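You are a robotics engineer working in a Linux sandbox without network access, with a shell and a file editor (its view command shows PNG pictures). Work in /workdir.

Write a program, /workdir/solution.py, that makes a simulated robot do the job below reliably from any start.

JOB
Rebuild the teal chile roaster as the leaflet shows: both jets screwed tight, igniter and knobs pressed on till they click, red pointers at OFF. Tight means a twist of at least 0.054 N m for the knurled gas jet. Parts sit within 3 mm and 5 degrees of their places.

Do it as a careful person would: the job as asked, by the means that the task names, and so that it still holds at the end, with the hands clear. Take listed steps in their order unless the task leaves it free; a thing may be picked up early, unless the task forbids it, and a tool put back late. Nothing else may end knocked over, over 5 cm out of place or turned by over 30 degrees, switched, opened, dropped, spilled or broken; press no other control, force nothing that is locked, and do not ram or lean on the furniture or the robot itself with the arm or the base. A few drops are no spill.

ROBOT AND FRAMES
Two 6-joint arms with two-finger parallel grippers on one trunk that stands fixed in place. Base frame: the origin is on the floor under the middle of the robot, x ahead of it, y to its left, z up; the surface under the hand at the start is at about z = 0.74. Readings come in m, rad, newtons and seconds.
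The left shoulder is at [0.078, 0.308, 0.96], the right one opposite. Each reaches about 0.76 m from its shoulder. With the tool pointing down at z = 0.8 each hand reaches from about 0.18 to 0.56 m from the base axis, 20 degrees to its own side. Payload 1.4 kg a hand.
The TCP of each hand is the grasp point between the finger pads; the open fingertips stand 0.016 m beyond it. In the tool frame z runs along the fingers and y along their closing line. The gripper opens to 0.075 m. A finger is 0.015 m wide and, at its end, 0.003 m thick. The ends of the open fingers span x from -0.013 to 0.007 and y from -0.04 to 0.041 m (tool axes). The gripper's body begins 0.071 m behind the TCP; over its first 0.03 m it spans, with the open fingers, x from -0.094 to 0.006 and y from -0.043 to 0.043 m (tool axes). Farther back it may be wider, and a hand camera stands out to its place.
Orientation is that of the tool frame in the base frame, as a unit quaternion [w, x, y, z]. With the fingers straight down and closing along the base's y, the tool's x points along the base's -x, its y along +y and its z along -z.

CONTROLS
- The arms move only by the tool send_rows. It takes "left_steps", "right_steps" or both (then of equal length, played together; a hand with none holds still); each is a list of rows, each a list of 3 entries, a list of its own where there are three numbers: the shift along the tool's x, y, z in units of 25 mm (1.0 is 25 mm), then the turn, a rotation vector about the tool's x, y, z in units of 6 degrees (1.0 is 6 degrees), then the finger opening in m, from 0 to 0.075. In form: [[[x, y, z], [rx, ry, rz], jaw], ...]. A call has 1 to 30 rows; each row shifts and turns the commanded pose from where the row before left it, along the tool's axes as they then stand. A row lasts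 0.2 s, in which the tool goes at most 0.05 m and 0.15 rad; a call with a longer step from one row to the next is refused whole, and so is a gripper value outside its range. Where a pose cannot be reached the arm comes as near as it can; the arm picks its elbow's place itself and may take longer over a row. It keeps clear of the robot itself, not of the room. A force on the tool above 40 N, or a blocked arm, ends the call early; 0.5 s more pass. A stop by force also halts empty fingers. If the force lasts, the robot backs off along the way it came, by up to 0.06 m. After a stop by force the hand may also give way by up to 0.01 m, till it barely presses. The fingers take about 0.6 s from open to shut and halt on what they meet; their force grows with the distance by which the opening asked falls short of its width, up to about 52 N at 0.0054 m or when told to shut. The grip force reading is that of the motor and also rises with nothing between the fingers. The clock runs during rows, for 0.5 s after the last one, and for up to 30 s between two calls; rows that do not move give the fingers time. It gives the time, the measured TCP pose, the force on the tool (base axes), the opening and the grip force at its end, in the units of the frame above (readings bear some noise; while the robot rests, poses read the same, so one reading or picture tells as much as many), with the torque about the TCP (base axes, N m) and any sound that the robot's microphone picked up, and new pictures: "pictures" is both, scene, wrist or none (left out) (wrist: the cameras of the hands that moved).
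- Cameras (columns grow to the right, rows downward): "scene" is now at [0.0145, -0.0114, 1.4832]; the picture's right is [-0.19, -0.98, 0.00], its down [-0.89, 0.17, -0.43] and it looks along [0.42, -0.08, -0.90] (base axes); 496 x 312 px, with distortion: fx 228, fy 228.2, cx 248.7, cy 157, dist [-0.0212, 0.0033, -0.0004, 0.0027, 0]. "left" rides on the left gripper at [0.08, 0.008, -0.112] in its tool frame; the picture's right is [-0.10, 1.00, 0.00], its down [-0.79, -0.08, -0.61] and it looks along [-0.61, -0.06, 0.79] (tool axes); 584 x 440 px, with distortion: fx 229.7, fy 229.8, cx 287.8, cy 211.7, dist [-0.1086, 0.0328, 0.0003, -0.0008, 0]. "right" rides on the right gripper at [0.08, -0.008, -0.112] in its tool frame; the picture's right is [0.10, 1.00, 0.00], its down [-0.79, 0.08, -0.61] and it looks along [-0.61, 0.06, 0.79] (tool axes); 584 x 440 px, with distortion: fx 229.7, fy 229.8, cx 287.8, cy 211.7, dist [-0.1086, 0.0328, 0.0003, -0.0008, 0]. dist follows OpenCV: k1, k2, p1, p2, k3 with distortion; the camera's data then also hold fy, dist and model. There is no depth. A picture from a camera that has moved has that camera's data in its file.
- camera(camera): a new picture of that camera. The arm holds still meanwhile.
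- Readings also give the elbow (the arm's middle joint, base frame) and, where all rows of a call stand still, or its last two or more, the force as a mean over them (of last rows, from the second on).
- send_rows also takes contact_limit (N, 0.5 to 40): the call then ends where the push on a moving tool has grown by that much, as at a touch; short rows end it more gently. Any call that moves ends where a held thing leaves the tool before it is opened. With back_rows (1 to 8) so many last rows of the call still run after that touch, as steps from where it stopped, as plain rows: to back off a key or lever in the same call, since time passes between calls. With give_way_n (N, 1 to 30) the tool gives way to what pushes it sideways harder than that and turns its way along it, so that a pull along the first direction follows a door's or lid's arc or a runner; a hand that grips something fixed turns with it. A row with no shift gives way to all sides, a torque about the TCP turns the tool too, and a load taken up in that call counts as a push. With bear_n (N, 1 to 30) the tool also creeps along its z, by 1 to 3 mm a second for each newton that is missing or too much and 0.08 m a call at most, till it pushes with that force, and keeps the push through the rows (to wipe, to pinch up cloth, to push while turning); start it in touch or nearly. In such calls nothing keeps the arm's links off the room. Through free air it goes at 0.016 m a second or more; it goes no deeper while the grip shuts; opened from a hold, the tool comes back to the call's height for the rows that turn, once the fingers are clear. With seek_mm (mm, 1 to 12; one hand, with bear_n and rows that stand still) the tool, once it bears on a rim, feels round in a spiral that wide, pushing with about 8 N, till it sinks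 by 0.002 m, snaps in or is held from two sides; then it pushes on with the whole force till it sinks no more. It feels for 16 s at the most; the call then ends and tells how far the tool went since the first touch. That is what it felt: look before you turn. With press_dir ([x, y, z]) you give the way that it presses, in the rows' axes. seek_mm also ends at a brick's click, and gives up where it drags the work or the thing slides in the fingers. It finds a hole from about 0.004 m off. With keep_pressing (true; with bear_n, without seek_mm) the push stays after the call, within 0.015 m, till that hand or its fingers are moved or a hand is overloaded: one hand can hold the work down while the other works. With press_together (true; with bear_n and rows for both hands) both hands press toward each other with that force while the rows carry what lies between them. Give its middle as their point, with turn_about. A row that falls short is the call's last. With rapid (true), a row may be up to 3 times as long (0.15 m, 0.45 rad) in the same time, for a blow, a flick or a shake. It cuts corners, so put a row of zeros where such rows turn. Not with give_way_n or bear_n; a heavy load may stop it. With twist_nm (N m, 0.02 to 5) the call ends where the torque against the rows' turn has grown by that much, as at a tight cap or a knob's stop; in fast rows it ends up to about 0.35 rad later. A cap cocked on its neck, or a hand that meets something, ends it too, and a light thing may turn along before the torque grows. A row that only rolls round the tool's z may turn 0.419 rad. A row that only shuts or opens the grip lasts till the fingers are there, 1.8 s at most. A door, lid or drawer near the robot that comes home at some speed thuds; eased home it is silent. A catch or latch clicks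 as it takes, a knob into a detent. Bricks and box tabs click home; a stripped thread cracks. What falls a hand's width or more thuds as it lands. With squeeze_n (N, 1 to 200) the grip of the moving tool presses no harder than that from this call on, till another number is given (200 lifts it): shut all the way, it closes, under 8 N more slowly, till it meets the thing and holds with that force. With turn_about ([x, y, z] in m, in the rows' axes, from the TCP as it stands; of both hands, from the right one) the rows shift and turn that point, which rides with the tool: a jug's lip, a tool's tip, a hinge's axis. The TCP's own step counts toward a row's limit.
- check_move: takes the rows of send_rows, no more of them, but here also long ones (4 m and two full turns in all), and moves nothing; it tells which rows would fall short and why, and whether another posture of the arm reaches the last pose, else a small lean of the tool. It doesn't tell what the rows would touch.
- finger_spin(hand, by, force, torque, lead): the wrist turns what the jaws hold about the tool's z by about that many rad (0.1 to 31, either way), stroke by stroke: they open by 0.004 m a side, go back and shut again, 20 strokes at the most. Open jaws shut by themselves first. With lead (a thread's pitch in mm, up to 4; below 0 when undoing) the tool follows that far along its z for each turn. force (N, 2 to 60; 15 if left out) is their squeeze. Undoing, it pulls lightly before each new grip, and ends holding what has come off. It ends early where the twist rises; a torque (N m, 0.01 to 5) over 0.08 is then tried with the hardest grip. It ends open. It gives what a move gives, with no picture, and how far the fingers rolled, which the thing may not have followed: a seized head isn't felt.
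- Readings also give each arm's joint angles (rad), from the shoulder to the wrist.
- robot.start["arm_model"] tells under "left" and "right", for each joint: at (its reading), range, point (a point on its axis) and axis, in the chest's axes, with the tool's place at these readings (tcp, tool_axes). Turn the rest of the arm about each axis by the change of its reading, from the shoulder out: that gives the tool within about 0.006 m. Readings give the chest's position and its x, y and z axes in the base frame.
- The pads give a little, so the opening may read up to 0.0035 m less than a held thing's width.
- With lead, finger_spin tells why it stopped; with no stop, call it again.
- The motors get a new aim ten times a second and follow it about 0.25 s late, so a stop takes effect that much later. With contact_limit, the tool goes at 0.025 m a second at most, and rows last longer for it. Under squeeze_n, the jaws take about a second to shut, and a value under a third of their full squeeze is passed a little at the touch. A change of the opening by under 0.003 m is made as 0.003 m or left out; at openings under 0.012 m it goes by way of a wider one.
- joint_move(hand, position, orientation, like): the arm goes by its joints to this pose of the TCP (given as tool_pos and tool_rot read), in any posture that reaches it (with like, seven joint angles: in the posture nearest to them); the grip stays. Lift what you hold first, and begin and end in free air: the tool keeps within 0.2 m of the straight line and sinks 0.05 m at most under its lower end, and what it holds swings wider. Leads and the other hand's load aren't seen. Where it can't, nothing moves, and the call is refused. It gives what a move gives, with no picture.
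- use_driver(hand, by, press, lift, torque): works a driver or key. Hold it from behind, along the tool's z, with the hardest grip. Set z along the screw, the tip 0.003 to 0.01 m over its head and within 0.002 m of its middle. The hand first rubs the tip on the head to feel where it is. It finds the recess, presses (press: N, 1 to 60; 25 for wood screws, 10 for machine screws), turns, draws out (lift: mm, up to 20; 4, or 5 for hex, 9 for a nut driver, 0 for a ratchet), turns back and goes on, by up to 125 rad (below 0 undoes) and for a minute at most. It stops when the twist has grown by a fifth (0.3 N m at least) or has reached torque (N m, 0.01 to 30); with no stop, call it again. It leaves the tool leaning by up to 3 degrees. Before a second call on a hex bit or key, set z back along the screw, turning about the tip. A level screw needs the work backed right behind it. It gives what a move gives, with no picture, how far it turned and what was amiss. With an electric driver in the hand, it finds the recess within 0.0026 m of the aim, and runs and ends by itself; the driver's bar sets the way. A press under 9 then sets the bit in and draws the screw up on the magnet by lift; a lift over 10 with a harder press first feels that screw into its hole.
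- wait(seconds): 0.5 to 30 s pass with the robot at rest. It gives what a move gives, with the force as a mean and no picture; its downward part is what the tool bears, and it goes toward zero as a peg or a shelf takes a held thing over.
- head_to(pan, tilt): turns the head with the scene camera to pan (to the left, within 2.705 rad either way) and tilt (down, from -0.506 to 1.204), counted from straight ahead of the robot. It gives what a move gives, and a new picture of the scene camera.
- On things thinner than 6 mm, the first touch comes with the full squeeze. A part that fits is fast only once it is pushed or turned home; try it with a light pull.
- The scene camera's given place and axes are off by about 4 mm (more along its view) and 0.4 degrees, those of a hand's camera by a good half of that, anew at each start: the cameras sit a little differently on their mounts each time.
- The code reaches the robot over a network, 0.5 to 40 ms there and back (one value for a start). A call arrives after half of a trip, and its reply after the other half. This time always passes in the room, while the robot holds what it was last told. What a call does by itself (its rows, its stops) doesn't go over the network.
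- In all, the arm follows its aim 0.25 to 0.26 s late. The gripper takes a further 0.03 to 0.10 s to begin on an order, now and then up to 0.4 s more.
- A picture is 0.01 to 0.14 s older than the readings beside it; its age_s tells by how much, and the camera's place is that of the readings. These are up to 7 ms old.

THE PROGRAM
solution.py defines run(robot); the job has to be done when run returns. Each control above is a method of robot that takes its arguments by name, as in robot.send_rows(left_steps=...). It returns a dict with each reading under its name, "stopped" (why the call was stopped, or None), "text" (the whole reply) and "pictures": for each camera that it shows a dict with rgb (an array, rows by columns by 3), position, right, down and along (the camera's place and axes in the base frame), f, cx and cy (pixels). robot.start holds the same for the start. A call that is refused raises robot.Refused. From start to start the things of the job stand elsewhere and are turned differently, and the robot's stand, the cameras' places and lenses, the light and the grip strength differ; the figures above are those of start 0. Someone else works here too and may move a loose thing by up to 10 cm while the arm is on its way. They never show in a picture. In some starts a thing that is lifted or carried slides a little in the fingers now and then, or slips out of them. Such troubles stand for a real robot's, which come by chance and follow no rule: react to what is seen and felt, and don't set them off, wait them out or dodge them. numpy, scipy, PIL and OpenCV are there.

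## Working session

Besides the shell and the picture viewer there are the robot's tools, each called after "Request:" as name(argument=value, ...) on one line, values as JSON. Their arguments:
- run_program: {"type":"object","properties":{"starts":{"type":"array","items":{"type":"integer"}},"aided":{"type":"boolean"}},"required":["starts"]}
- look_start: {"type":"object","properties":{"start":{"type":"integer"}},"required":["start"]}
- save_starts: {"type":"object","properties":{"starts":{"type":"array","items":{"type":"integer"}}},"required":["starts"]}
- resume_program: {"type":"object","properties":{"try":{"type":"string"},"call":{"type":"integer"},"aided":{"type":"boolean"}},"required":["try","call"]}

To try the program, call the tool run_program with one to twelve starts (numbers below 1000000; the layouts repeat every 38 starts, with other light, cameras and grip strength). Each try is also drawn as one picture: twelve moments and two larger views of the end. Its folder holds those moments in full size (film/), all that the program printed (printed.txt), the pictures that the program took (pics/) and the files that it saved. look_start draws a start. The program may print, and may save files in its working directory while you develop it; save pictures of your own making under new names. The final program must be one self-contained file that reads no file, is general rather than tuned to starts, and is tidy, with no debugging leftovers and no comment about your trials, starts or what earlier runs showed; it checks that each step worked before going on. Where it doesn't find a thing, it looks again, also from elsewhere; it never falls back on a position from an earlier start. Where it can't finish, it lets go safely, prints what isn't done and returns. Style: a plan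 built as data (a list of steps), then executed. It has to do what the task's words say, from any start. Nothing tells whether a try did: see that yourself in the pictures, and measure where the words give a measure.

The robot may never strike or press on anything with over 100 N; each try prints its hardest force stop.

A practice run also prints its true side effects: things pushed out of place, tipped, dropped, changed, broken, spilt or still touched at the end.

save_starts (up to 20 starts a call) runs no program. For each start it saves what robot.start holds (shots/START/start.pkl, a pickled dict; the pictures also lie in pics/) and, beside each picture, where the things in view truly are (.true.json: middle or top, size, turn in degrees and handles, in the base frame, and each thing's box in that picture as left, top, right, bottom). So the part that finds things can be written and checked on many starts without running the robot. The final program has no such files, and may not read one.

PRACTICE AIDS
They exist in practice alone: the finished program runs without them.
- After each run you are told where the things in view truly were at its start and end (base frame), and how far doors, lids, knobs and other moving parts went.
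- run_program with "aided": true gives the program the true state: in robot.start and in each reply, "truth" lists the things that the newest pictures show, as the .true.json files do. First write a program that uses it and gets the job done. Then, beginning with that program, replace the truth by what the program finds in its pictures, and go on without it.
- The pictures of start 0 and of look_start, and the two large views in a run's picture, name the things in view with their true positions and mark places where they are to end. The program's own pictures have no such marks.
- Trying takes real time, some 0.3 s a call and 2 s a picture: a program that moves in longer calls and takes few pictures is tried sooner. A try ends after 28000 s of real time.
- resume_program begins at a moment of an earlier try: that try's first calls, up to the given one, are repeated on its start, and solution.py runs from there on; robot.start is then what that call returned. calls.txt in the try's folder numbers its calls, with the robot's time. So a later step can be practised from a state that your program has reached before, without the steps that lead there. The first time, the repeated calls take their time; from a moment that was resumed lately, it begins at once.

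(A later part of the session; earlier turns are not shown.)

View /workdir/runs/058_start205/film.png

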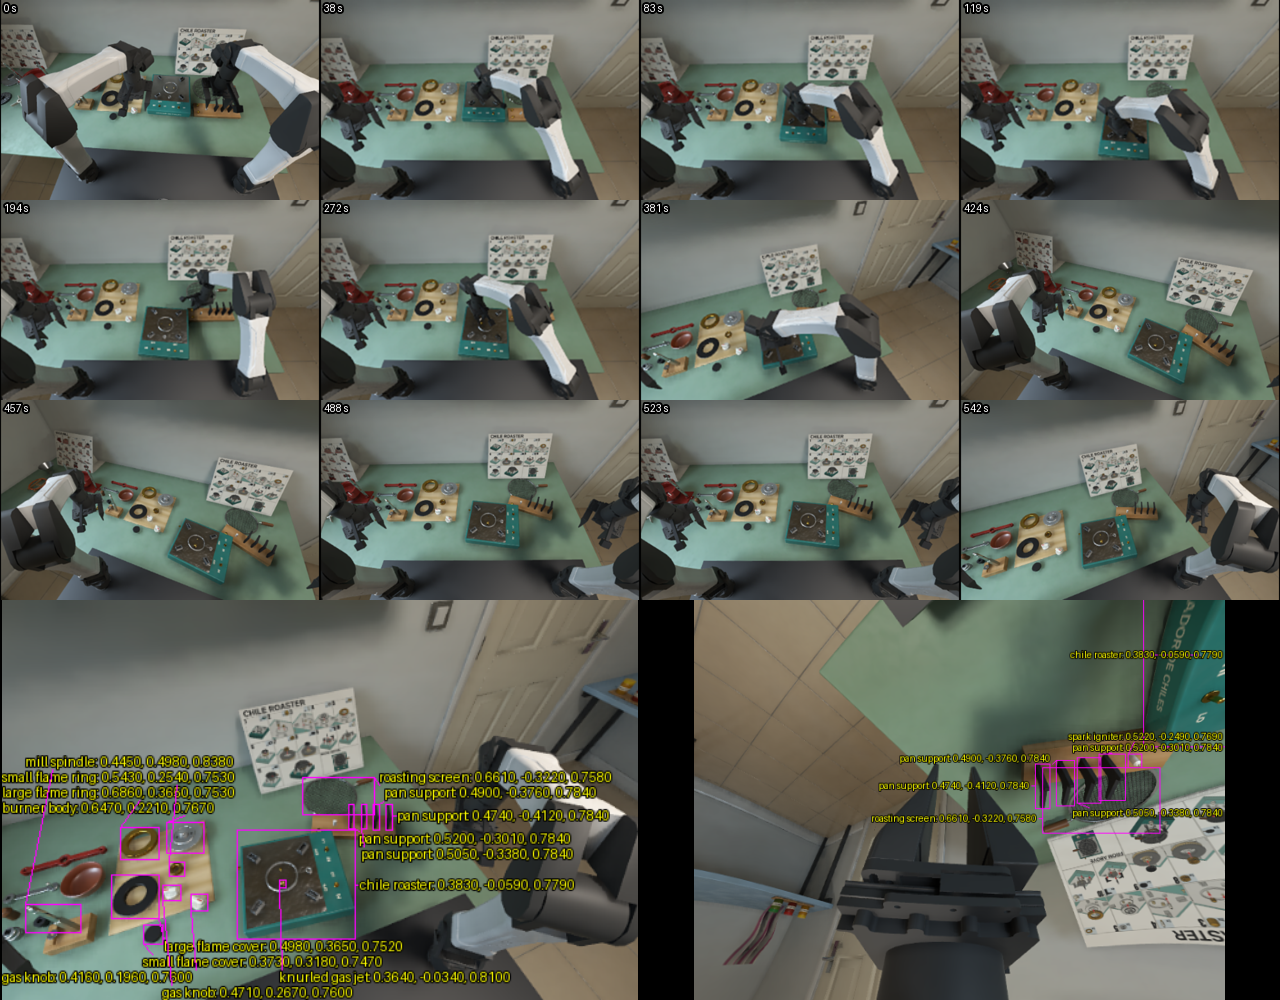

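```bash
cd /workdir && sed -n 150,245p runs/058_start205/calls.txt | awk '{printf "%s:%s:%s  ", $1,$2,$4} END{print ""}'; ls runs/058_start205/pics | grep png | tr '\n' ' '; echo; grep -n "def screw" -A75 src/84_skills.py; sed -n 48,62p src/40_vision.py; sed -n 40,110p src/52_models.py; sed -n 55,85p src/50_roaster.py; tail -130 runs/058_start201/calls.txt | awk '{printf "%s:%s:%s  ", $1,$2,$4} END{print ""}'; ls runs/058_start201/pics | grep png | tail -50 | tr '\n' ' '
```

```text
150:261.2:camera  151:266.3:send_rows  152:267.1:send_rows  153:267.1:camera  154:270.0:send_rows  155:272.1:send_rows  156:272.1:camera  157:273.4:send_rows  158:275.5:send_rows  159:277.6:send_rows  160:279.8:send_rows  161:280.9:send_rows  162:281.9:send_rows  163:283.0:send_rows  164:284.1:send_rows  165:285.3:send_rows  166:286.4:send_rows  167:287.2:send_rows  168:292.9:send_rows  169:295.1:send_rows  170:297.2:send_rows  171:298.3:send_rows  172:299.3:send_rows  173:300.2:send_rows  174:301.1:send_rows  175:302.1:send_rows  176:303.0:send_rows  177:304.0:send_rows  178:305.3:send_rows  179:306.6:send_rows  180:308.0:send_rows  181:309.3:send_rows  182:310.7:send_rows  183:311.8:send_rows  184:312.7:send_rows  185:318.7:send_rows  186:320.8:send_rows  187:323.6:send_rows  188:325.1:send_rows  189:326.4:send_rows  190:327.4:send_rows  191:328.7:send_rows  192:333.8:send_rows  193:335.9:send_rows  194:335.9:camera  195:337.2:send_rows  196:338.6:send_rows  197:340.3:send_rows  198:341.1:send_rows  199:341.1:camera  200:344.5:send_rows  201:345.2:send_rows  202:345.2:camera  203:348.5:send_rows  204:349.2:send_rows  205:349.3:camera  206:353.5:send_rows  207:354.5:head_to  208:357.5:head_to  209:360.5:head_to  210:366.2:send_rows  211:368.4:send_rows  212:368.4:camera  213:369.7:send_rows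  214:371.0:send_rows  215:372.8:send_rows  216:373.5:send_rows  217:373.5:camera  218:376.9:send_rows  219:377.6:send_rows  220:377.6:camera  221:380.9:send_rows  222:381.7:send_rows  223:381.7:camera  224:386.0:send_rows  225:387.2:head_to  226:390.2:head_to  227:393.4:head_to  228:399.0:send_rows  229:401.1:send_rows  230:401.1:camera  231:402.4:send_rows  232:403.9:send_rows  233:405.8:send_rows  234:406.6:send_rows  235:406.6:camera  236:410.1:send_rows  237:410.8:send_rows  238:410.9:camera  239:414.1:send_rows  240:414.9:send_rows  241:414.9:camera  242:419.2:send_rows  243:420.4:head_to  244:423.6:head_to  245:426.8:head_to  
000_left.png 000_right.png 000_scene.png 004_scene.png 007_left.png 010_left.png 014_right.png 018_right.png 022_right.png 043_right.png 047_right.png 073_right.png 077_right.png 117_right.png 120_right.png 124_right.png 129_left.png 132_left.png 137_right.png 150_right.png 182_right.png 185_right.png 189_right.png 230_right.png 236_right.png 239_right.png 242_right.png 244_scene.png 245_scene.png 246_scene.png 249_right.png 254_right.png 257_right.png 261_right.png 263_scene.png 264_scene.png 265_scene.png 268_right.png 273_right.png 276_right.png 280_right.png 282_scene.png 283_scene.png 284_scene.png 287_right.png 292_right.png 295_right.png 298_right.png 301_scene.png 302_scene.png 303_scene.png 306_right.png 311_right.png 314_right.png 317_right.png 320_scene.png 321_scene.png 322_scene.png 325_right.png 330_right.png 333_right.png 336_right.png 339_scene.png 340_scene.png 341_scene.png 344_right.png 
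431:def screw(bench, step):
432-    """Screw a jet down in strokes of the wrist, until it holds against three fresh grips running."""
433-    def grasp(yaw):
434-        point = carry(bench.roaster @ step.seat, (0, 0, max(0.5, 3 - turned / 360)))
435-        return pinch(point, arm.heading(point) + yaw)
436-
437-    def roll(start, angle):
438-        """Turn clockwise. Gives the twist in N m, as the motor and the joint's lag tell it."""
439-        arm.play([arm.aim(grasp(yaw)) for yaw in np.linspace(start, start - angle, angle // 8 + 2)[1:]])
440-        lag = (arm.command - arm.bias - arm.q)[5]
441-        return (arm.reply[arm.side + "_torque"][2] + lag * STIFFNESS[5] / 1000) / 2
442-
443-    def regrip(yaw):
444-        """Open, roll back if the wrist is near its limit, and close again."""
445-        arm.relax()
446-        arm.grip(grip.opening)
447-        if yaw < 31 - SWING:
448-            arm.follow([arm.aim(grasp(back)) for back in np.linspace(yaw, SWING, 20)], 46)
449-            yaw = SWING
450-        arm.settle(grasp(yaw), 1.2, 2)
451-        arm.grip(0, squeeze_n=grip.squeeze)
452-        if not grip.fits(arm.width):
453-            raise Trouble("the fingers did not close on the jet")
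454-        return yaw
455-
456-    grip, turned, holds, last_hold = Grip(None, 13.7, 23, 30), 0, 0, 0
457-    arm = bench.nearer_arm(carry(bench.roaster, step.seat[:3, 3]))
458-    take_fitted(bench, arm, grip, grasp(-20), step)
459-    arm.grip(grip.opening)
460-    idle, yaw = np.mean([roll(start, 20) for start in (-20, -40, -60)]), -80
461-    while holds < 3:
462-        if turned > 1700:
463-            raise Trouble("the jet does not get tight")
464-        if yaw < 31 - SWING or (holds and last_hold == turned):
465-            yaw = regrip(yaw)
466-        angle = 31 if 45 < turned < 1000 and not holds else 8
467-        effort = roll(yaw, angle) - idle
468-        yaw, turned = yaw - angle, turned + angle
469-        if effort > 0.1:
470-            holds, last_hold = holds + 1, turned
471-        elif turned > last_hold + 32:
472-            holds = 0
473-        note("screw", turned, effort, idle, arm.width, twist(arm.pose, grasp(yaw)))
474-    let_go(arm, grip, 25)
475-
476-
477-def press(bench, step):
478-    """Push a part home, harder and harder until it clicks."""
479-    kind, relief, options = step.kind, bench.relief(without=step), []
480-    for arm, grip in itertools.product(bench.arms, kind.grips[-2:]):
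481-        grasps = (bench.roaster @ step.seat @ kind.turns[:, None] @ grip.poses).reshape(-1, 4, 4)
482-        cost = hand_costs(arm, grasps, grip.opening, relief) + 15 * (grip is not kind.grips[-1])
483-        cost[cost < np.inf] += np.minimum(arm.strain(arm.overshoot(grasps[cost < np.inf], (0, 0, -28))), 100)
484-        options.append((cost.min(), arm, grip, grasps[cost.argmin()]))
485-    cost, arm, grip, grasp = min(options, key=lambda option: option[0])
486-    note("press", cost, arm.side, grasp, grip.width)
487-    height = take_fitted(bench, arm, grip, grasp, step)
488-    pose, clicks = arm.pose, arm.clicks
489-    for force in range(8, 37, 4):
490-        arm.follow([arm.aim(pose, (0, 0, -force))], 15)
491-        arm.shake(arm.command, np.interp(force, (16, 28), (0, 0.7)))
492-        note("push", force, twist(arm.pose, pose), arm.clicks - clicks)
493-        if arm.clicks > clicks:
494-            return let_go(arm, grip, height)
495-    arm.failures.append(grasp)
496-    raise Trouble(f"the {kind.name} does not click")
497-
498-
499-# ------------------------------------------------------ sliding the roaster
500-
501-STRETCH = 12.0    # by so much the arm gives before the roaster follows
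502-
503-
504-def drag(bench, arm, grip, shift):
505-    """Pull the roaster along the table, bearing some of its weight and building up the force that it takes."""
506-    goal, force, lift, bench.surveyed = frame(shift) @ arm.pose, 9.0, 6.0, False
        rays = np.c_[flat, np.ones(len(flat))] @ self.pose[:3, :3].T
        return rays / norm(rays)[:, None]

    def inside(self, pixels, border=3):
        size = np.array(self.rgb.shape[1::-1])
        return ((pixels >= border) & (pixels < size - border)).all(-1)

    def sample(self, image, pixels):
        """Values of an image at a two-dimensional array of pixel positions."""
        return np.concatenate([cv2.remap(image, np.float32(pixels[k:k + 30000]), None, cv2.INTER_LINEAR,
                                         borderMode=cv2.BORDER_REPLICATE)
                               for k in range(0, len(pixels), 30000)])

    def others(self, shape):
        return [body for body in self.bodies if body[0][0] is not shape[0]]
            keep[dark] = (under != BLACK) & ~((under == METAL) & (behind[dark] == TEAL))
        if keep.sum() < 6:
            raise Unseen(f"the {self.name} is hidden")
        edges, pixels, outward, inside, behind = (a[keep] for a in (edges, pixels, outward, inside, behind))
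        profile = edge_profiles(shot, shot.bands, pixels, outward, reach)
        rise = profile[:, 5:-1] - profile[:, 1:-5]
        response = np.where(behind < inside, 1, -1)[:, None] * rise[np.arange(len(edges)), :,
                                                                     np.minimum(inside, behind)]
        return edges[:, :3], pixels, outward, *best_peaks(response + 0.3 * abs(rise[..., BLACK]), reach)

    def likeness(self, shot, attitude, places=np.zeros((1, 3))):
        """How well the colours in a picture suit this attitude at each of many places."""
        def share(colour, points):
            like, seen = shot.likeness_at(colour, places[:, None] + points)
            return like.sum(1) / np.maximum(seen.sum(1), 0.6 * len(points))

        first, *others = (share(colour, carry(attitude, points))
                          for colour, points in self.cores.items())
        return first + 0.3 * sum(others) - share(self.shape[0].colour, halo(self.shape[0], attitude))

    def guesses(self, shot, attitudes, places, count):
        """The likeliest poses among these attitudes at these places."""
        colour, poses, scores = self.shape[0].colour, [], []
        for attitude in attitudes:
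            probes = places[:, None] + carry(attitude, self.cores[colour][:8])
            likely = places[shot.likeness_at(colour, probes)[0].mean(1) > 0.25]
            if len(likely):
                scores.append(self.likeness(shot, attitude, likely))
                poses.append(attitude + np.pad(likely[..., None], ((0, 0), (0, 1), (3, 0))))
        if not poses:
            return []
        scores, poses = np.concatenate(scores), np.concatenate(poses)
        apart = 4 + 0.15 * np.ptp(self.cores[colour], axis=0).max()
        return [poses[k] for k in best_apart(poses[:, :3, 3], scores, apart, count) if scores[k] > 0.4]


@dataclass(eq=False)
class Slab:
    """The flat body of a part, by whose outline it is found however it lies."""

    colour: int
    place: np.ndarray    # of its middle plane, in the part's frame
    thickness: float
    rim: np.ndarray      # its edges in that plane
    spots: np.ndarray    # points inside them
    marks: np.ndarray    # points in the part's frame that tell its poses apart

    @classmethod
    def of(cls, tube):
        return cls(tube.colour, at(0, 0, (tube.z0 + tube.z1) / 2), tube.z1 - tube.z0, circle((0, 0, 0), tube.outer, 4),
                   circle((0, 0, 0), 0.75 * tube.outer, 20)[:, :3], np.array([(0, 0, -20), (0, 0, 35)]))

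    def coloured(self, shots, points):
        """How well each row of points has the slab's colour."""
        return np.mean([like + 0.6 * (1 - seen) for like, seen in
                        (shot.likeness_at(self.colour, points) for shot in shots)], (0, 2))

    def outlined(self, shot, poses, blur):
        """How much of the slab's outline a picture shows, for each of many poses."""
        slopes = np.dstack(np.gradient(3 * shot.bands[..., self.colour])[::-1])
        beside = cv2.dilate(shot.likeness[self.colour], np.ones((5, 5))) * shot.unhidden
        slopes = cv2.GaussianBlur(slopes * (beside / np.maximum(norm(slopes), 0.15))[..., None], (0, 0), blur)
        slopes /= np.maximum(norm(slopes), 1.2 / blur)[..., None]
        # Where a side is in view, the outline is the far edge of it.
        eye = carry(inv(poses), shot.eye[None])
        face, side = np.sign(eye[..., 2]), np.sign(np.cross(eye - self.rim[:, :3], self.rim[:, 3:])[..., 2])
        points = self.rim[:, :3] - (face * side)[..., None] * (0, 0, self.thickness / 2)
        pixels = shot.project(carry(poses, points))
        along = shot.project(carry(poses, points + self.rim[:, 3:])) - pixels
        slopes, along = shot.sample(slopes, pixels), along / norm(along).max(1)[:, None, None]
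        across = face * (slopes[..., 0] * along[..., 1] - slopes[..., 1] * along[..., 0])
        response = np.where(order == 1, profile[:, 5:-1] - profile[:, 1:-5],
                            profile[:, 3:-3] - (profile[:, 6:] + profile[:, :-6]) / 2)
        response = np.where(sign == 0, abs(response), response * sign)
        return edges[:, :3], pixels, normals, *best_peaks(response, reach)

    def candidates(self, shot, guess, reach, step, turns, count):
        """The poses around a guess at which the teal in the picture fits best."""
        offsets, poses, scores = grid((0, 0), reach, step).reshape(-1, 3), [], []
        for turn in turns:
            pose = guess @ at(0, 0, 0, turn)
            points = carry(pose, grid((-32, 0), (216, 180), 12).reshape(-1, 3))
            points = points[shot.sees(points, self.shape, pose, slack=40)]
            if len(points) == 0:
                raise Unseen("the roaster is out of view")
            rays = (points - shot.eye) / norm(points - shot.eye)[:, None]
            depth, colour = cast([(self.body, pose)], shot.eye, rays)
            points[colour != NOTHING] = (shot.eye + rays * depth[:, None])[colour != NOTHING]
            teal, _ = shot.likeness_at(TEAL, points + offsets[:, None])
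            scores.append(teal @ np.where(colour == TEAL, 1.0, -0.7) / max(1, (colour == TEAL).sum()))
            poses += [frame(offset) @ pose for offset in offsets]
        scores, poses = np.concatenate(scores), np.array(poses)
        return poses[best_apart(poses[:, :3, 3], scores, 2 * step, count)]


ROASTER = Roaster()


def slot_veils(eye, roaster):
    """Bodies close to an eye that hide the slots' dark mouths, since these look like a support's foot."""
    corners = list(itertools.product((88, 115), (-5.5, 5.5), (16, 17)))
    return [([Hull(FINGER, eye + (carry(roaster @ at(0, 0, 0, angle), corners) - eye) / 4)], np.eye(4))
1171:2229.6:send_rows  1172:2231.7:send_rows  1173:2231.8:camera  1174:2233.0:send_rows  1175:2235.1:send_rows  1176:2237.2:send_rows  1177:2239.4:send_rows  1178:2240.3:send_rows  1179:2241.6:send_rows  1180:2243.8:send_rows  1181:2244.9:send_rows  1182:2247.0:send_rows  1183:2248.2:send_rows  1184:2250.3:send_rows  1185:2251.4:send_rows  1186:2253.6:send_rows  1187:2255.1:send_rows  1188:2256.0:send_rows  1189:2257.4:send_rows  1190:2261.4:send_rows  1191:2263.5:send_rows  1192:2263.5:camera  1193:2266.5:send_rows  1194:2268.6:send_rows  1195:2269.8:send_rows  1196:2271.9:send_rows  1197:2273.2:send_rows  1198:2274.6:send_rows  1199:2278.9:send_rows  1200:2281.0:send_rows  1201:2281.1:camera  1202:2283.9:send_rows  1203:2286.1:send_rows  1204:2288.2:send_rows  1205:2290.3:send_rows  1206:2292.5:send_rows  1207:2294.6:send_rows  1208:2296.7:send_rows  1209:2298.9:send_rows  1210:2300.0:send_rows  1211:2302.1:send_rows  1212:2304.3:send_rows  1213:2306.4:send_rows  1214:2308.5:send_rows  1215:2310.7:send_rows  1216:2312.8:send_rows  1217:2314.9:send_rows  1218:2316.1:send_rows  1219:2318.2:send_rows  1220:2320.3:send_rows  1221:2322.5:send_rows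  1222:2324.6:send_rows  1223:2326.7:send_rows  1224:2328.8:send_rows  1225:2331.0:send_rows  1226:2333.1:send_rows  1227:2335.2:send_rows  1228:2337.4:send_rows  1229:2339.5:send_rows  1230:2340.6:send_rows  1231:2341.6:send_rows  1232:2342.7:send_rows  1233:2345.4:send_rows  1234:2346.2:send_rows  1235:2346.2:camera  1236:2349.6:send_rows  1237:2350.3:send_rows  1238:2350.4:camera  1239:2354.8:send_rows  1240:2358.6:send_rows  1241:2360.8:send_rows  1242:2360.8:camera  1243:2362.2:send_rows  1244:2364.3:send_rows  1245:2366.4:send_rows  1246:2367.9:send_rows  1247:2369.2:send_rows  1248:2371.4:send_rows  1249:2372.5:send_rows  1250:2374.6:send_rows  1251:2375.8:send_rows  1252:2377.9:send_rows  1253:2379.0:send_rows  1254:2381.2:send_rows  1255:2382.5:send_rows  1256:2383.4:send_rows  1257:2384.9:send_rows  1258:2389.1:send_rows  1259:2389.9:send_rows  1260:2389.9:camera  1261:2391.4:send_rows  1262:2392.2:send_rows  1263:2392.2:camera  1264:2393.7:send_rows  1265:2394.5:send_rows  1266:2394.5:camera  1267:2396.0:send_rows  1268:2396.8:send_rows  1269:2396.8:camera  1270:2398.3:send_rows  1271:2399.1:send_rows  1272:2399.1:camera  1273:2400.6:send_rows  1274:2401.3:send_rows  1275:2401.4:camera  1276:2402.9:send_rows  1277:2403.7:send_rows  1278:2403.7:camera  1279:2405.2:send_rows  1280:2405.9:send_rows  1281:2406.0:camera  1282:2407.5:send_rows  1283:2408.2:send_rows  1284:2408.2:camera  1285:2409.8:send_rows  1286:2410.5:send_rows  1287:2410.5:camera  1288:2412.1:send_rows  1289:2412.8:send_rows  1290:2412.8:camera  1291:2414.4:send_rows  1292:2415.1:send_rows  1293:2415.2:camera  1294:2416.7:send_rows  1295:2417.4:send_rows  1296:2417.4:camera  1297:2418.9:send_rows  1298:2419.7:send_rows  1299:2419.7:camera  1300:2423.5:send_rows  
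710_right.png 713_right.png 716_right.png 719_right.png 723_left.png 726_left.png 731_right.png 734_right.png 737_right.png 740_right.png 743_right.png 746_right.png 756_right.png 760_right.png 763_right.png 766_right.png 775_right.png 787_right.png 796_right.png 798_right.png 802_left.png 807_left.png 820_right.png 823_right.png 828_left.png 846_left.png 854_left.png 870_left.png 874_left.png 877_left.png 886_left.png 897_left.png 900_left.png 903_left.png 911_left.png 926_left.png 929_left.png 932_left.png 941_left.png 955_left.png 958_left.png 962_left.png 970_left.png 972_left.png 983_left.png 986_left.png 990_right.png 993_right.png 996_right.png 999_right.png 
```

```bash
cd /workdir && cat src/84_skills.py | head -520
```

```text
# --------------------------------------------------------- moving the parts

# Where to try around a seat, in units of its play, along and across the camera's view.
HOPS = [(0, 0), (1.2, 0), (-1.2, 0), (0.6, 1), (-0.6, -1), (0.6, -1), (-0.6, 1),
        (0, 0), (2.4, 0), (-2.4, 0), (1.8, 1), (-1.8, -1), (1.8, -1), (-1.8, 1), (0, 2), (0, -2)]


def clear_height(grip, grasp, top):
    """By how much the fingers have to rise from a grasp to be clear of what they straddle."""
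    return top + 9 - carry(grasp, hand_points(grip.opening)[0])[:, 2].min()


def top_of(kind, pose):
    return carry(pose, kind.surface)[:, 2].max()


def hover(bench, arm, grip, pose):
    """Bring the open hand to rest at a pose above a grasp, and take a picture."""
    arm.jaw = grip.opening
    bench.move(arm, pose)
    arm.settle(pose, tries=1)
    return bench.shoot(arm)


def reach_down(arm, grip, grasp, height):
    """Bring the open hand down to a grasp from that height."""
    back, above = grip.way_out(grasp, height)
    if norm((above - arm.pose)[:2, 3]) > 2:
        arm.settle(above, 1.5, 2, PADS[:3, 3])
    arm.line(back, grasp)
    arm.settle(grasp, 0.8, 3, PADS[:3, 3])
    note("reached", twist(arm.pose, grasp))
    if arm.pose[2, 3] > grasp[2, 3] + 4:
        arm.failures.append(grasp)
        raise Trouble("something is in the fingers' way")


def close_on(arm, grip, grasp, height):
    """Go down to a grasp and take hold. Gives the pose of the still open hand."""
    reach_down(arm, grip, grasp, height)
    reached = arm.pose
    arm.grip(0, squeeze_n=grip.squeeze)
    note("gripped", arm.width, grip.width, twist(arm.pose, grasp))
    if not grip.fits(arm.width):
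        arm.failures.append(grasp)
        raise Trouble("the fingers did not close on the part")
    return reached


def let_go(arm, grip, height):
    arm.relax()
    arm.grip(grip.opening + grip.spare)
    arm.load = None
    arm.line(*grip.way_out(arm.pose, height))


def by_handle(shot, pose):
    """The pose of the screen as its handle alone tells it, which is what counts for the fingers."""
    guess, shot.bodies = pose @ HANDLE_PLACE, shot.others(SCREEN.shape)
    places = grid(guess[:2, 3], 30, 2).reshape(-1, 3) + (0, 0, guess[2, 3])
    starts = HANDLE.guesses(shot, [at(0, 0, 0, yaw_of(guess) + turn) for turn in range(-12, 13, 4)], places, 1)
    fit = max((fit_edges(shot, HANDLE, start, spread(4, 1.5, 1, 5), (8, 6, 4, 2, 2)) for start in (guess, *starts)),
              key=lambda fit: fit.score)
    note("handle", fit.score, twist(fit.pose, guess))
    if fit.score < 0.5:
        raise Trouble("the screen's handle can't be made out")
    return fit.pose @ inv(HANDLE_PLACE)


def approach(bench, arm, part, grip, grasp):
    """Measure a part anew from above a grasp on it. Gives the hand's pose for it and the height."""
    planned = part.pose @ grasp
    height = clear_height(grip, planned, top_of(part.kind, part.pose))
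    shot = hover(bench, arm, grip, grip.way_out(planned, height)[-1])
    pose = bench.remeasure(arm, shot, part).pose
    if part.kind is SCREEN and part in bench.loose:
        pose = by_handle(shot, pose)
        part.pose = bench.rest(SCREEN, pose)[0]
    change = twist(pose @ grasp, planned)
    if part not in bench.loose or norm(change[:3]) > 12 or norm(change[3:]) > 0.25:
        part.doubt()
        raise Trouble(f"the {part.kind.name} is not where it was")
    return pose @ grasp, height


def pick(bench, route):
    arm, part, grip = route.arm, route.part, route.grip
    grasp, height = approach(bench, arm, part, grip, route.grasp)
    try:
        reached = close_on(arm, grip, grasp, height)
        if part.kind is JET and arm.width > 14.7 and not part.misses:
            raise Trouble("the fingers hold the jet from end to end")
    except Trouble:
        part.doubt()
        part.misses += 1
        if part.misses > 1:
            bench.forget(part)
        raise
    bench.loose.remove(part)
    # The fingers square the part up between them, but not along their faces.
    offset = twist(inv(reached @ PADS) @ grasp @ PADS, np.eye(4)) * (1, 0, 1, 0, 1, 0)
    arm.load, arm.hold, arm.weight = part, grip, part.kind.weight
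    arm.held = PADS @ nudge(np.eye(4), offset) @ inv(route.grasp @ PADS)
    arm.line(raised(arm.pose, part.kind.lift + 10))


def rake(bench, part):
    """Roll a lying part out into the open, with one fingertip behind it and the other ahead."""
    cost, arm, start, pull = plan_rake(bench, part)
    note("rake", cost, start, pull)
    if cost > 2 * HOPELESS:
        bench.forget(part)
        raise Trouble(f"no finger gets behind the {part.kind.name}")
    start, height = approach(bench, arm, part, RAKE, inv(part.pose) @ start)
    reach_down(arm, RAKE, start, height)
    arm.line(pull @ start, pace=4)
    arm.settle(pull @ start, tries=1)
    part.pose = pull @ part.pose
    part.doubt()
    arm.line(raised(arm.pose, height + 10))
    bench.remeasure(arm, bench.shoot(arm), part)


def fetch(bench, step):
    """Take up a part for a step, or first set it free: one that lies in the way, or else the easiest."""
    def rank(route):
        pose = route.part.pose
        in_the_way = pose[2, 3] > ROASTER.level - 10 or (step.kind is SUPPORT and tilt_of(pose) > 15)
        return route.cost > HOPELESS, not in_the_way, route.cost

    route = min((Route(bench, part, step) for part in bench.search(step.kind)), key=rank)
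    note("route", route.cost, route.arm.side, route.part.pose, route.part.pose @ route.grasp)
    if route.cramped and tilt_of(route.part.pose) > 80 and step.kind in (JET, IGNITER):
        rake(bench, route.part)
    elif route.cost < HOPELESS + 30 * bench.rejected.count(step):
        pick(bench, route)
    else:
        bench.rejected.append(step)
        bench.forget(route.part)
        raise Trouble(f"the {step.kind.name} lies where no hand can take it")


def slip_costs(before, helds):
    """How far-fetched it is that a part has moved so between the pads."""
    slide = norm(carry(inv(helds), PADS[None, :3, 3])[:, 0] - carry(inv(before), PADS[:3, 3]))
    return slide / 130 + Rotation.from_matrix((helds @ inv(before))[:, :3, :3]).magnitude() / 8


def slid_supports(arm, shot):
    """Of all ways in which the pads may hold a support, those that suit a picture best."""
    slab, plane = SUPPORT.slab, grid((20, 38), (42, 50), 2).reshape(-1, 3)[:, [0, 2, 1]]
    spots = plane[norm(plane[:, None] - SUPPORT.surface * (1, 0, 1)).min(1) < 8]
    helds = np.array([[pivoted(arm.held, angle)] * len(spots) for angle in range(-110, 111, 4)])
    helds[..., :3, 3] += (PADS[:3, 3] - carry(helds[:, 0], spots)) * (1, 0, 1)
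    helds = helds.reshape(-1, 4, 4)
    costs = slip_costs(arm.held, helds)
    likely = np.argsort(slab.coloured([shot], carry(arm.pose @ helds @ slab.place, slab.spots)) - costs / 3)[-12000:]
    helds, merits = helds[likely], slab.merits([shot], arm.pose @ helds[likely], 2) - costs[likely] / 2
    return list(helds[best_apart(carry(helds, slab.marks).reshape(-1, 9), merits, 7, 14)])


def swings(arm, shot, score):
    """Poses in the tool frame to which a load that is held far from its middle may have swung or slid."""
    if arm.load.kind is SUPPORT and score < 0.85:
        return slid_supports(arm, shot)
    if arm.load.kind in (LARGE_RING, LARGE_COVER) and score < 0.65:
        axis = np.cross(arm.pose[2, :3], (arm.held - PADS)[:3, 3])
        return [pivoted(arm.held, angle, axis / norm(axis)) for angle in (-10, -5, 5, 10, 15, 20)]
    return []


def fit_load(arm, shot, model, slides, turns, reaches):
    """Fit the part in a hand to a picture. It may have moved between the pads by about so much."""
    def fit(held, start=None):
        lever = np.eye(6)
        lever[:3, 3:] = np.cross(np.eye(3), (held - PADS)[:3, 3]).T
        lever = np.kron(np.eye(2), arm.pose[:3, :3]) @ lever * np.r_[slides, np.radians(turns)]
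        return fit_edges(shot, model, arm.pose @ held, lever @ lever.T, reaches, start)

    def merit(fit):
        outlined = kind.slab.merits([shot], fit.pose[None], 1.2)[0] if kind is SUPPORT else 0
        return fit.score * min(1, fit.count / 35) + outlined - slip_costs(before, inv(arm.pose) @ fit.pose[None])[0]

    kind, before = arm.load.kind, arm.held
    best = best_nearby(lambda start: fit(before, start), arm.pose @ before)
    if swung := [other for other in map(fit, swings(arm, shot, best.score)) if other.score > 0.46]:
        best = max(best, *swung, key=lambda other: merit(other) + 0.08 * (other is best))
    note("load " + kind.name, shot, kind, best, twist(inv(arm.pose) @ best.pose, arm.held))
    if best.score > 0.4:
        arm.held = inv(arm.pose) @ best.pose
    if kind is IGNITER and pin(shot, arm.pose @ arm.held @ END_FOR_END) > 0.2 + 3 * pin(shot, arm.pose @ arm.held):
        arm.held = before @ END_FOR_END
    unknown = kind is SUPPORT and best.score < 0.33 and best.count > 20
    newly_unknown, arm.load.doubtful = unknown and not arm.load.doubtful, unknown
    if newly_unknown or norm(twist(arm.held, before)[3:]) > 0.2 or slip_costs(before, arm.held[None])[0] > 0.12:
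        raise Trouble(f"the {kind.name} has moved in the fingers")


def watch_load(bench, arm, distance, *fitting):
    """Fit an arm's load to a picture that the other hand takes from the side. Gives the landmarks in it."""
    load = arm.pose @ arm.held
    face = load[:3, 1] if arm.load.kind is SUPPORT else np.array([0, 0.4, 0])
    face = face * np.sign(face @ (0.3, arm.sign, 0))
    try:
        shot = bench.look(bench.other(arm), load[:3, 3], distance, face + (0.2, 0, -0.9))
    except Unseen:
        return []
    if shot.landmarks:
        shot.bodies = shot.others(arm.load.kind.shape) + slot_veils(shot.eye, bench.roaster)
        fit_load(arm, shot, *fitting)
    return shot.landmarks


def measure_load(bench, arm):
    """Fit the part in the hand. Its own camera sees a support edge on, and little of the screen."""
    shot, kind = bench.shoot(arm), arm.load.kind
    if not arm.hold.fits(arm.width):
        raise Trouble(f"the {kind.name} is no longer in the hand")
    if kind is SUPPORT:
        shot.landmarks += watch_load(bench, arm, 240, kind, (3, 0.1, 3), (0.1, 3, 0.1), (6, 4, 3, 2, 2))
    else:
        fit_load(arm, shot, kind, (2, 0.7, 1.2), (1.5, 3, 2), (9, 6, 4, 3, 2, 2))
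    if kind is SCREEN and (arm.pose @ arm.held - arm.pose)[1, 3] * arm.sign < -50:
        shot.landmarks += watch_load(bench, arm, 270, RIM, (1.5, 1.5, 2), (3, 3, 3), (12, 9, 6, 4, 3, 2, 2))
    return shot


def watch_igniter(bench, arm):
    """Measure the igniter in one hand against the roaster, from two sides with the other. Tells whether it did."""
    before, sides = arm.held, ((0.7, 0.4 * arm.sign, -0.65), (-0.3, 0.7 * arm.sign, -0.6))
    with suppress(Unseen):
        pose = bench.inspect(bench.other(arm), IGNITER, inv(bench.roaster) @ arm.pose @ before, sides,
                             spread(3, 3, 7, 5))
        if pose is not None:
            arm.held = inv(arm.pose) @ bench.roaster @ pose
    note("watched", twist(arm.pose @ arm.held, arm.pose @ before))
    if norm(twist(arm.held, before)[3:]) > 0.2:
        raise Trouble("the igniter has turned in the fingers")
    return arm.held is not before


def take_aim(bench, arm, pose, on_roaster):
    """Bring the load to a pose and measure it there, or a little to the side. Gives a picture from there."""
    aside = arm.load.kind.aside * on_roaster
    spot = min((pose @ at(0, y, 0) for y in (aside, -aside)), key=arm.strain)
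    bench.move(arm, spot)
    arm.settle(spot, tries=1)
    shot = measure_load(bench, arm)
    if aside:
        arm.settle(pose, tries=1)
        shot = bench.shoot(arm)
    if on_roaster and arm.load.kind is IGNITER and gaze_of(pose) > 65 and watch_igniter(bench, arm):
        shot.landmarks.append(ROASTER)
    return shot


def lower(arm, pose):
    """Shake the load down while it sinks, and lean on it a little. Gives the height where it stays."""
    def height():
        return (arm.pose @ arm.held - pose @ arm.held)[2, 3]

    # A long pin that jams is freed by a push that gives way to all sides.
    for push, low, steered in [(0, 2, True), (2.5, 0, True)] + [(2.5, 1.5, False)] * (arm.load.kind.rim > 6):
        before = np.inf
        while low < height() < before - 1.5:
            before = height()
            arm.shake(arm.aim(raised(pose, max(0, before - 5)) if steered else arm.pose, (0, 0, -push)), 0.6)
        arm.weight = 0.0
    return height()


def went_in(kind, depths):
    """Whether the last of the heights at which a part has come to rest is that of its seat."""
    *earlier, depth = depths
    if kind not in (JET, IGNITER):
        return depth < max(0.55 * kind.rim, max(depths) - 0.7 * kind.rim)
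    return 0.7 < (np.median(earlier) - depth) / kind.rim < 1.2 if len(earlier) > 1 else depth < 2.8


def seek(bench, arm, station):
    """Lower the load to a pose and, while it rests too high, to others around. Tells whether it went in."""
    def hand(height=0.0):
        return at(*shift, height) @ bench.roaster @ place @ inv(arm.held)

    kind, place, depths, shift = arm.load.kind, inv(bench.roaster) @ station, [], (0, 0)
    on_roaster = place[2, 3] > -20
    for hop in HOPS[:8] if kind.steady else HOPS:
        arm.weight = kind.weight
        if depths:
            arm.line(hand(kind.lift + 6))
        if hop == (0, 0) or depths[-1] > kind.rim + 5:
            shift = (0, 0)
            shot = take_aim(bench, arm, hand(kind.lift + 8), on_roaster)
        if on_roaster and ROASTER not in shot.landmarks and not bench.surveyed:
            raise Unseen("the roaster is not where it was")
        ahead = (bench.roaster @ place - shot.pose)[:2, 3]
        shift = kind.play * np.array([ahead, ahead[::-1] * (-1, 1)]).T @ hop / norm(ahead)
        arm.settle(hand(kind.lift), 0.5, 4, arm.held[:3, 3])
        note("poised", bench, arm, place, shift)
        if kind is SCREEN:
            arm.settle(hand(), 0.5, 4, arm.held[:3, 3])    # nothing guides it, so it is steered all the way
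            note("lowered", bench, arm, place, 0.0)
            return True
        depths.append(lower(arm, hand()))
        note("lowered", bench, arm, place, depths[-1])
        if went_in(kind, depths) if on_roaster else depths[-1] < 6:
            return True
    arm.failures.append(hand())
    return False


def set_down(bench, arm):
    part = arm.load
    part.pose = arm.pose @ arm.held
    let_go(arm, arm.hold, clear_height(arm.hold, arm.pose, top_of(part.kind, part.pose)))
    bench.loose.append(part)
    return part


def pull_free(bench, arm):
    """Lift the load off what it rests on. If it is jammed there, let it go rather than drag things along."""
    start = arm.pose
    arm.line(raised(start, 35))
    arm.shake(arm.command)
    if (arm.pose - start)[2, 3] < 12:
        bench.forget(part := set_down(bench, arm))
        raise Trouble(f"the {part.kind.name} is jammed")


def tip_over(bench, arm):
    """Let a flat part go on bare table, to take it anew once it lies there. Tells whether there is a way to."""
    cost, pose = plan_tipping(arm, arm.load.kind, arm.hold, arm.held, bench.relief(arm=arm))
    note("tipping", cost, pose)
    if cost < HOPELESS:
        bench.move(arm, raised(pose, 30))
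        arm.settle(raised(pose, 30 if arm.load.doubtful else 8), tries=1)
        lower(arm, pose)
        bench.forget(set_down(bench, arm))
    return cost < HOPELESS


def put_back(bench):
    """Set the part in the hand down where it was taken."""
    seek(bench, bench.carrier, bench.carrier.load.pose)
    part = set_down(bench, bench.carrier)
    part.pose = bench.rest(part.kind, part.pose)[0]
    part.doubt()


def sits_right(step, pose, room):
    off, turn = (pose - step.seat)[:3, 3], wrap(yaw_of(inv(step.seat) @ pose), step.kind.symmetry)
    note("confirm", off, tilt_of(pose), turn)
    return (norm(off[:2]) < room and abs(off[2]) < max(3, 0.4 * step.kind.rim) and tilt_of(pose) < step.kind.lean
            and (abs(turn) < 4.2 or step.kind.symmetry == ROUND))


def confirm(bench, arm, step, part):
    """Look whether a part sits on its seat, if in doubt from more sides, and book it so."""
    # A part with much play is first asked to sit well inside the 3 mm, since this measure has its own error.
    # The others are held in place by their holes or stems, once they are down on them.
    room = min(3.0, 2.2 + 0.25 * bench.rejected.count(step)) if step.kind.steady or step.kind is SCREEN else 3.8
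    if step.kind is SCREEN:
        with suppress(Trouble):
            part.pose = by_handle(bench.look(arm, (part.pose @ HANDLE_PLACE)[:3, 3], 150), part.pose)
    guess, poses = inv(bench.roaster) @ part.pose, []
    for directions in ((RIGHTWARD, LEFTWARD), (FORWARD, DOWNWARD)):
        if (pose := bench.inspect(arm, step.kind, guess, directions)) is not None:
            poses.append(pose)
            mean = nudge(pose, twist(poses[0], pose) / 2)
            part.pose = bench.roaster @ mean
            if sits_right(step, mean, room):
                bench.loose.remove(part)
                return bench.fitted.append(step)
    if not poses:
        bench.forget(part)
    elif not sits_right(step, mean, 5):
        part.doubt()
    bench.rejected.append(step)
    raise Trouble(f"the {step.kind.name} does not sit right")


def deliver(bench, step):
    """Bring the part in the hand to its seat, or to where a hand can take it better."""
    arm, part = bench.carrier, bench.carrier.load
    route = Route(bench, part, step)
    note("station", route.cost, route.final, route.station)
    if part.kind.slab and (part.doubtful or route.cost > AWKWARD) and tip_over(bench, arm):
        return None
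    if route.cost > 2 * HOPELESS:
        return put_back(bench)
    if not seek(bench, arm, route.station) and not part.kind.steady:
        pull_free(bench, arm)
        if part.kind is SUPPORT:
            tip_over(bench, arm)
        elif part.kind is JET or part.pose[2, 3] < ROASTER.level - 20:
            put_back(bench)
        raise Trouble(f"the {part.kind.name} does not go into its seat")
    set_down(bench, arm)
    if route.final:
        confirm(bench, arm, step, part)
    else:
        part.pose = bench.rest(part.kind, part.pose)[0]


# ----------------------------------------------------- fastening the parts

SWING = 109.0    # degrees that the wrist rolls to either side


def take_seated(bench, arm, grip, grasp, top):
    """Take hold of something on the roaster, by a grasp and below a top in the roaster's frame."""
    height = clear_height(grip, grasp, top)
    shot = hover(bench, arm, grip, raised(bench.roaster @ grasp, height))
    if ROASTER not in shot.landmarks and not bench.surveyed:
        raise Unseen("the roaster is not where it was")
    close_on(arm, grip, bench.roaster @ grasp, height)
    return height


def take_fitted(bench, arm, grip, grasp, step):
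    """Take hold of a step's part on its seat. If the fingers find nothing there, it counts as lost."""
    try:
        return take_seated(bench, arm, grip, inv(bench.roaster) @ grasp, top_of(step.kind, step.seat))
    except Trouble:
        if arm.width < 4:
            bench.fitted.remove(step)
            bench.lose(step.kind, bench.roaster @ step.seat)
        raise


def screw(bench, step):
    """Screw a jet down in strokes of the wrist, until it holds against three fresh grips running."""
    def grasp(yaw):
        point = carry(bench.roaster @ step.seat, (0, 0, max(0.5, 3 - turned / 360)))
        return pinch(point, arm.heading(point) + yaw)

    def roll(start, angle):
        """Turn clockwise. Gives the twist in N m, as the motor and the joint's lag tell it."""
        arm.play([arm.aim(grasp(yaw)) for yaw in np.linspace(start, start - angle, angle // 8 + 2)[1:]])
        lag = (arm.command - arm.bias - arm.q)[5]
        return (arm.reply[arm.side + "_torque"][2] + lag * STIFFNESS[5] / 1000) / 2

    def regrip(yaw):
        """Open, roll back if the wrist is near its limit, and close again."""
        arm.relax()
        arm.grip(grip.opening)
        if yaw < 31 - SWING:
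            arm.follow([arm.aim(grasp(back)) for back in np.linspace(yaw, SWING, 20)], 46)
            yaw = SWING
        arm.settle(grasp(yaw), 1.2, 2)
        arm.grip(0, squeeze_n=grip.squeeze)
        if not grip.fits(arm.width):
            raise Trouble("the fingers did not close on the jet")
        return yaw

    grip, turned, holds, last_hold = Grip(None, 13.7, 23, 30), 0, 0, 0
    arm = bench.nearer_arm(carry(bench.roaster, step.seat[:3, 3]))
    take_fitted(bench, arm, grip, grasp(-20), step)
    arm.grip(grip.opening)
    idle, yaw = np.mean([roll(start, 20) for start in (-20, -40, -60)]), -80
    while holds < 3:
        if turned > 1700:
            raise Trouble("the jet does not get tight")
        if yaw < 31 - SWING or (holds and last_hold == turned):
            yaw = regrip(yaw)
        angle = 31 if 45 < turned < 1000 and not holds else 8
        effort = roll(yaw, angle) - idle
        yaw, turned = yaw - angle, turned + angle
        if effort > 0.1:
            holds, last_hold = holds + 1, turned
        elif turned > last_hold + 32:
            holds = 0
        note("screw", turned, effort, idle, arm.width, twist(arm.pose, grasp(yaw)))
    let_go(arm, grip, 25)


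def press(bench, step):
    """Push a part home, harder and harder until it clicks."""
    kind, relief, options = step.kind, bench.relief(without=step), []
    for arm, grip in itertools.product(bench.arms, kind.grips[-2:]):
        grasps = (bench.roaster @ step.seat @ kind.turns[:, None] @ grip.poses).reshape(-1, 4, 4)
        cost = hand_costs(arm, grasps, grip.opening, relief) + 15 * (grip is not kind.grips[-1])
        cost[cost < np.inf] += np.minimum(arm.strain(arm.overshoot(grasps[cost < np.inf], (0, 0, -28))), 100)
        options.append((cost.min(), arm, grip, grasps[cost.argmin()]))
    cost, arm, grip, grasp = min(options, key=lambda option: option[0])
    note("press", cost, arm.side, grasp, grip.width)
    height = take_fitted(bench, arm, grip, grasp, step)
    pose, clicks = arm.pose, arm.clicks
    for force in range(8, 37, 4):
        arm.follow([arm.aim(pose, (0, 0, -force))], 15)
        arm.shake(arm.command, np.interp(force, (16, 28), (0, 0.7)))
        note("push", force, twist(arm.pose, pose), arm.clicks - clicks)
        if arm.clicks > clicks:
            return let_go(arm, grip, height)
    arm.failures.append(grasp)
    raise Trouble(f"the {kind.name} does not click")


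# ------------------------------------------------------ sliding the roaster

STRETCH = 12.0    # by so much the arm gives before the roaster follows


def drag(bench, arm, grip, shift):
    """Pull the roaster along the table, bearing some of its weight and building up the force that it takes."""
    goal, force, lift, bench.surveyed = frame(shift) @ arm.pose, 9.0, 6.0, False
    for _ in range(14):
        before = arm.pose
        left = (goal - before)[:3, 3] * (1, 1, 0)
        if left @ shift < 8 * norm(shift) or (before - goal)[2, 3] > 5:
            break
        way = left / norm(left)
        pose = frame(-way * max(0, norm(left) - 20)) @ goal
        try:
            arm.follow([arm.aim(pose, way * force + (0, 0, lift))], 15)
        except Blocked:
            lift = min(lift + 2, 12)
        if not grip.fits(arm.width):
            raise Trouble("the roaster has slipped out of the fingers")
        bench.calibration.put(ROASTER, frame((arm.pose - before)[:3, 3]) @ bench.roaster, 6, 3)
```

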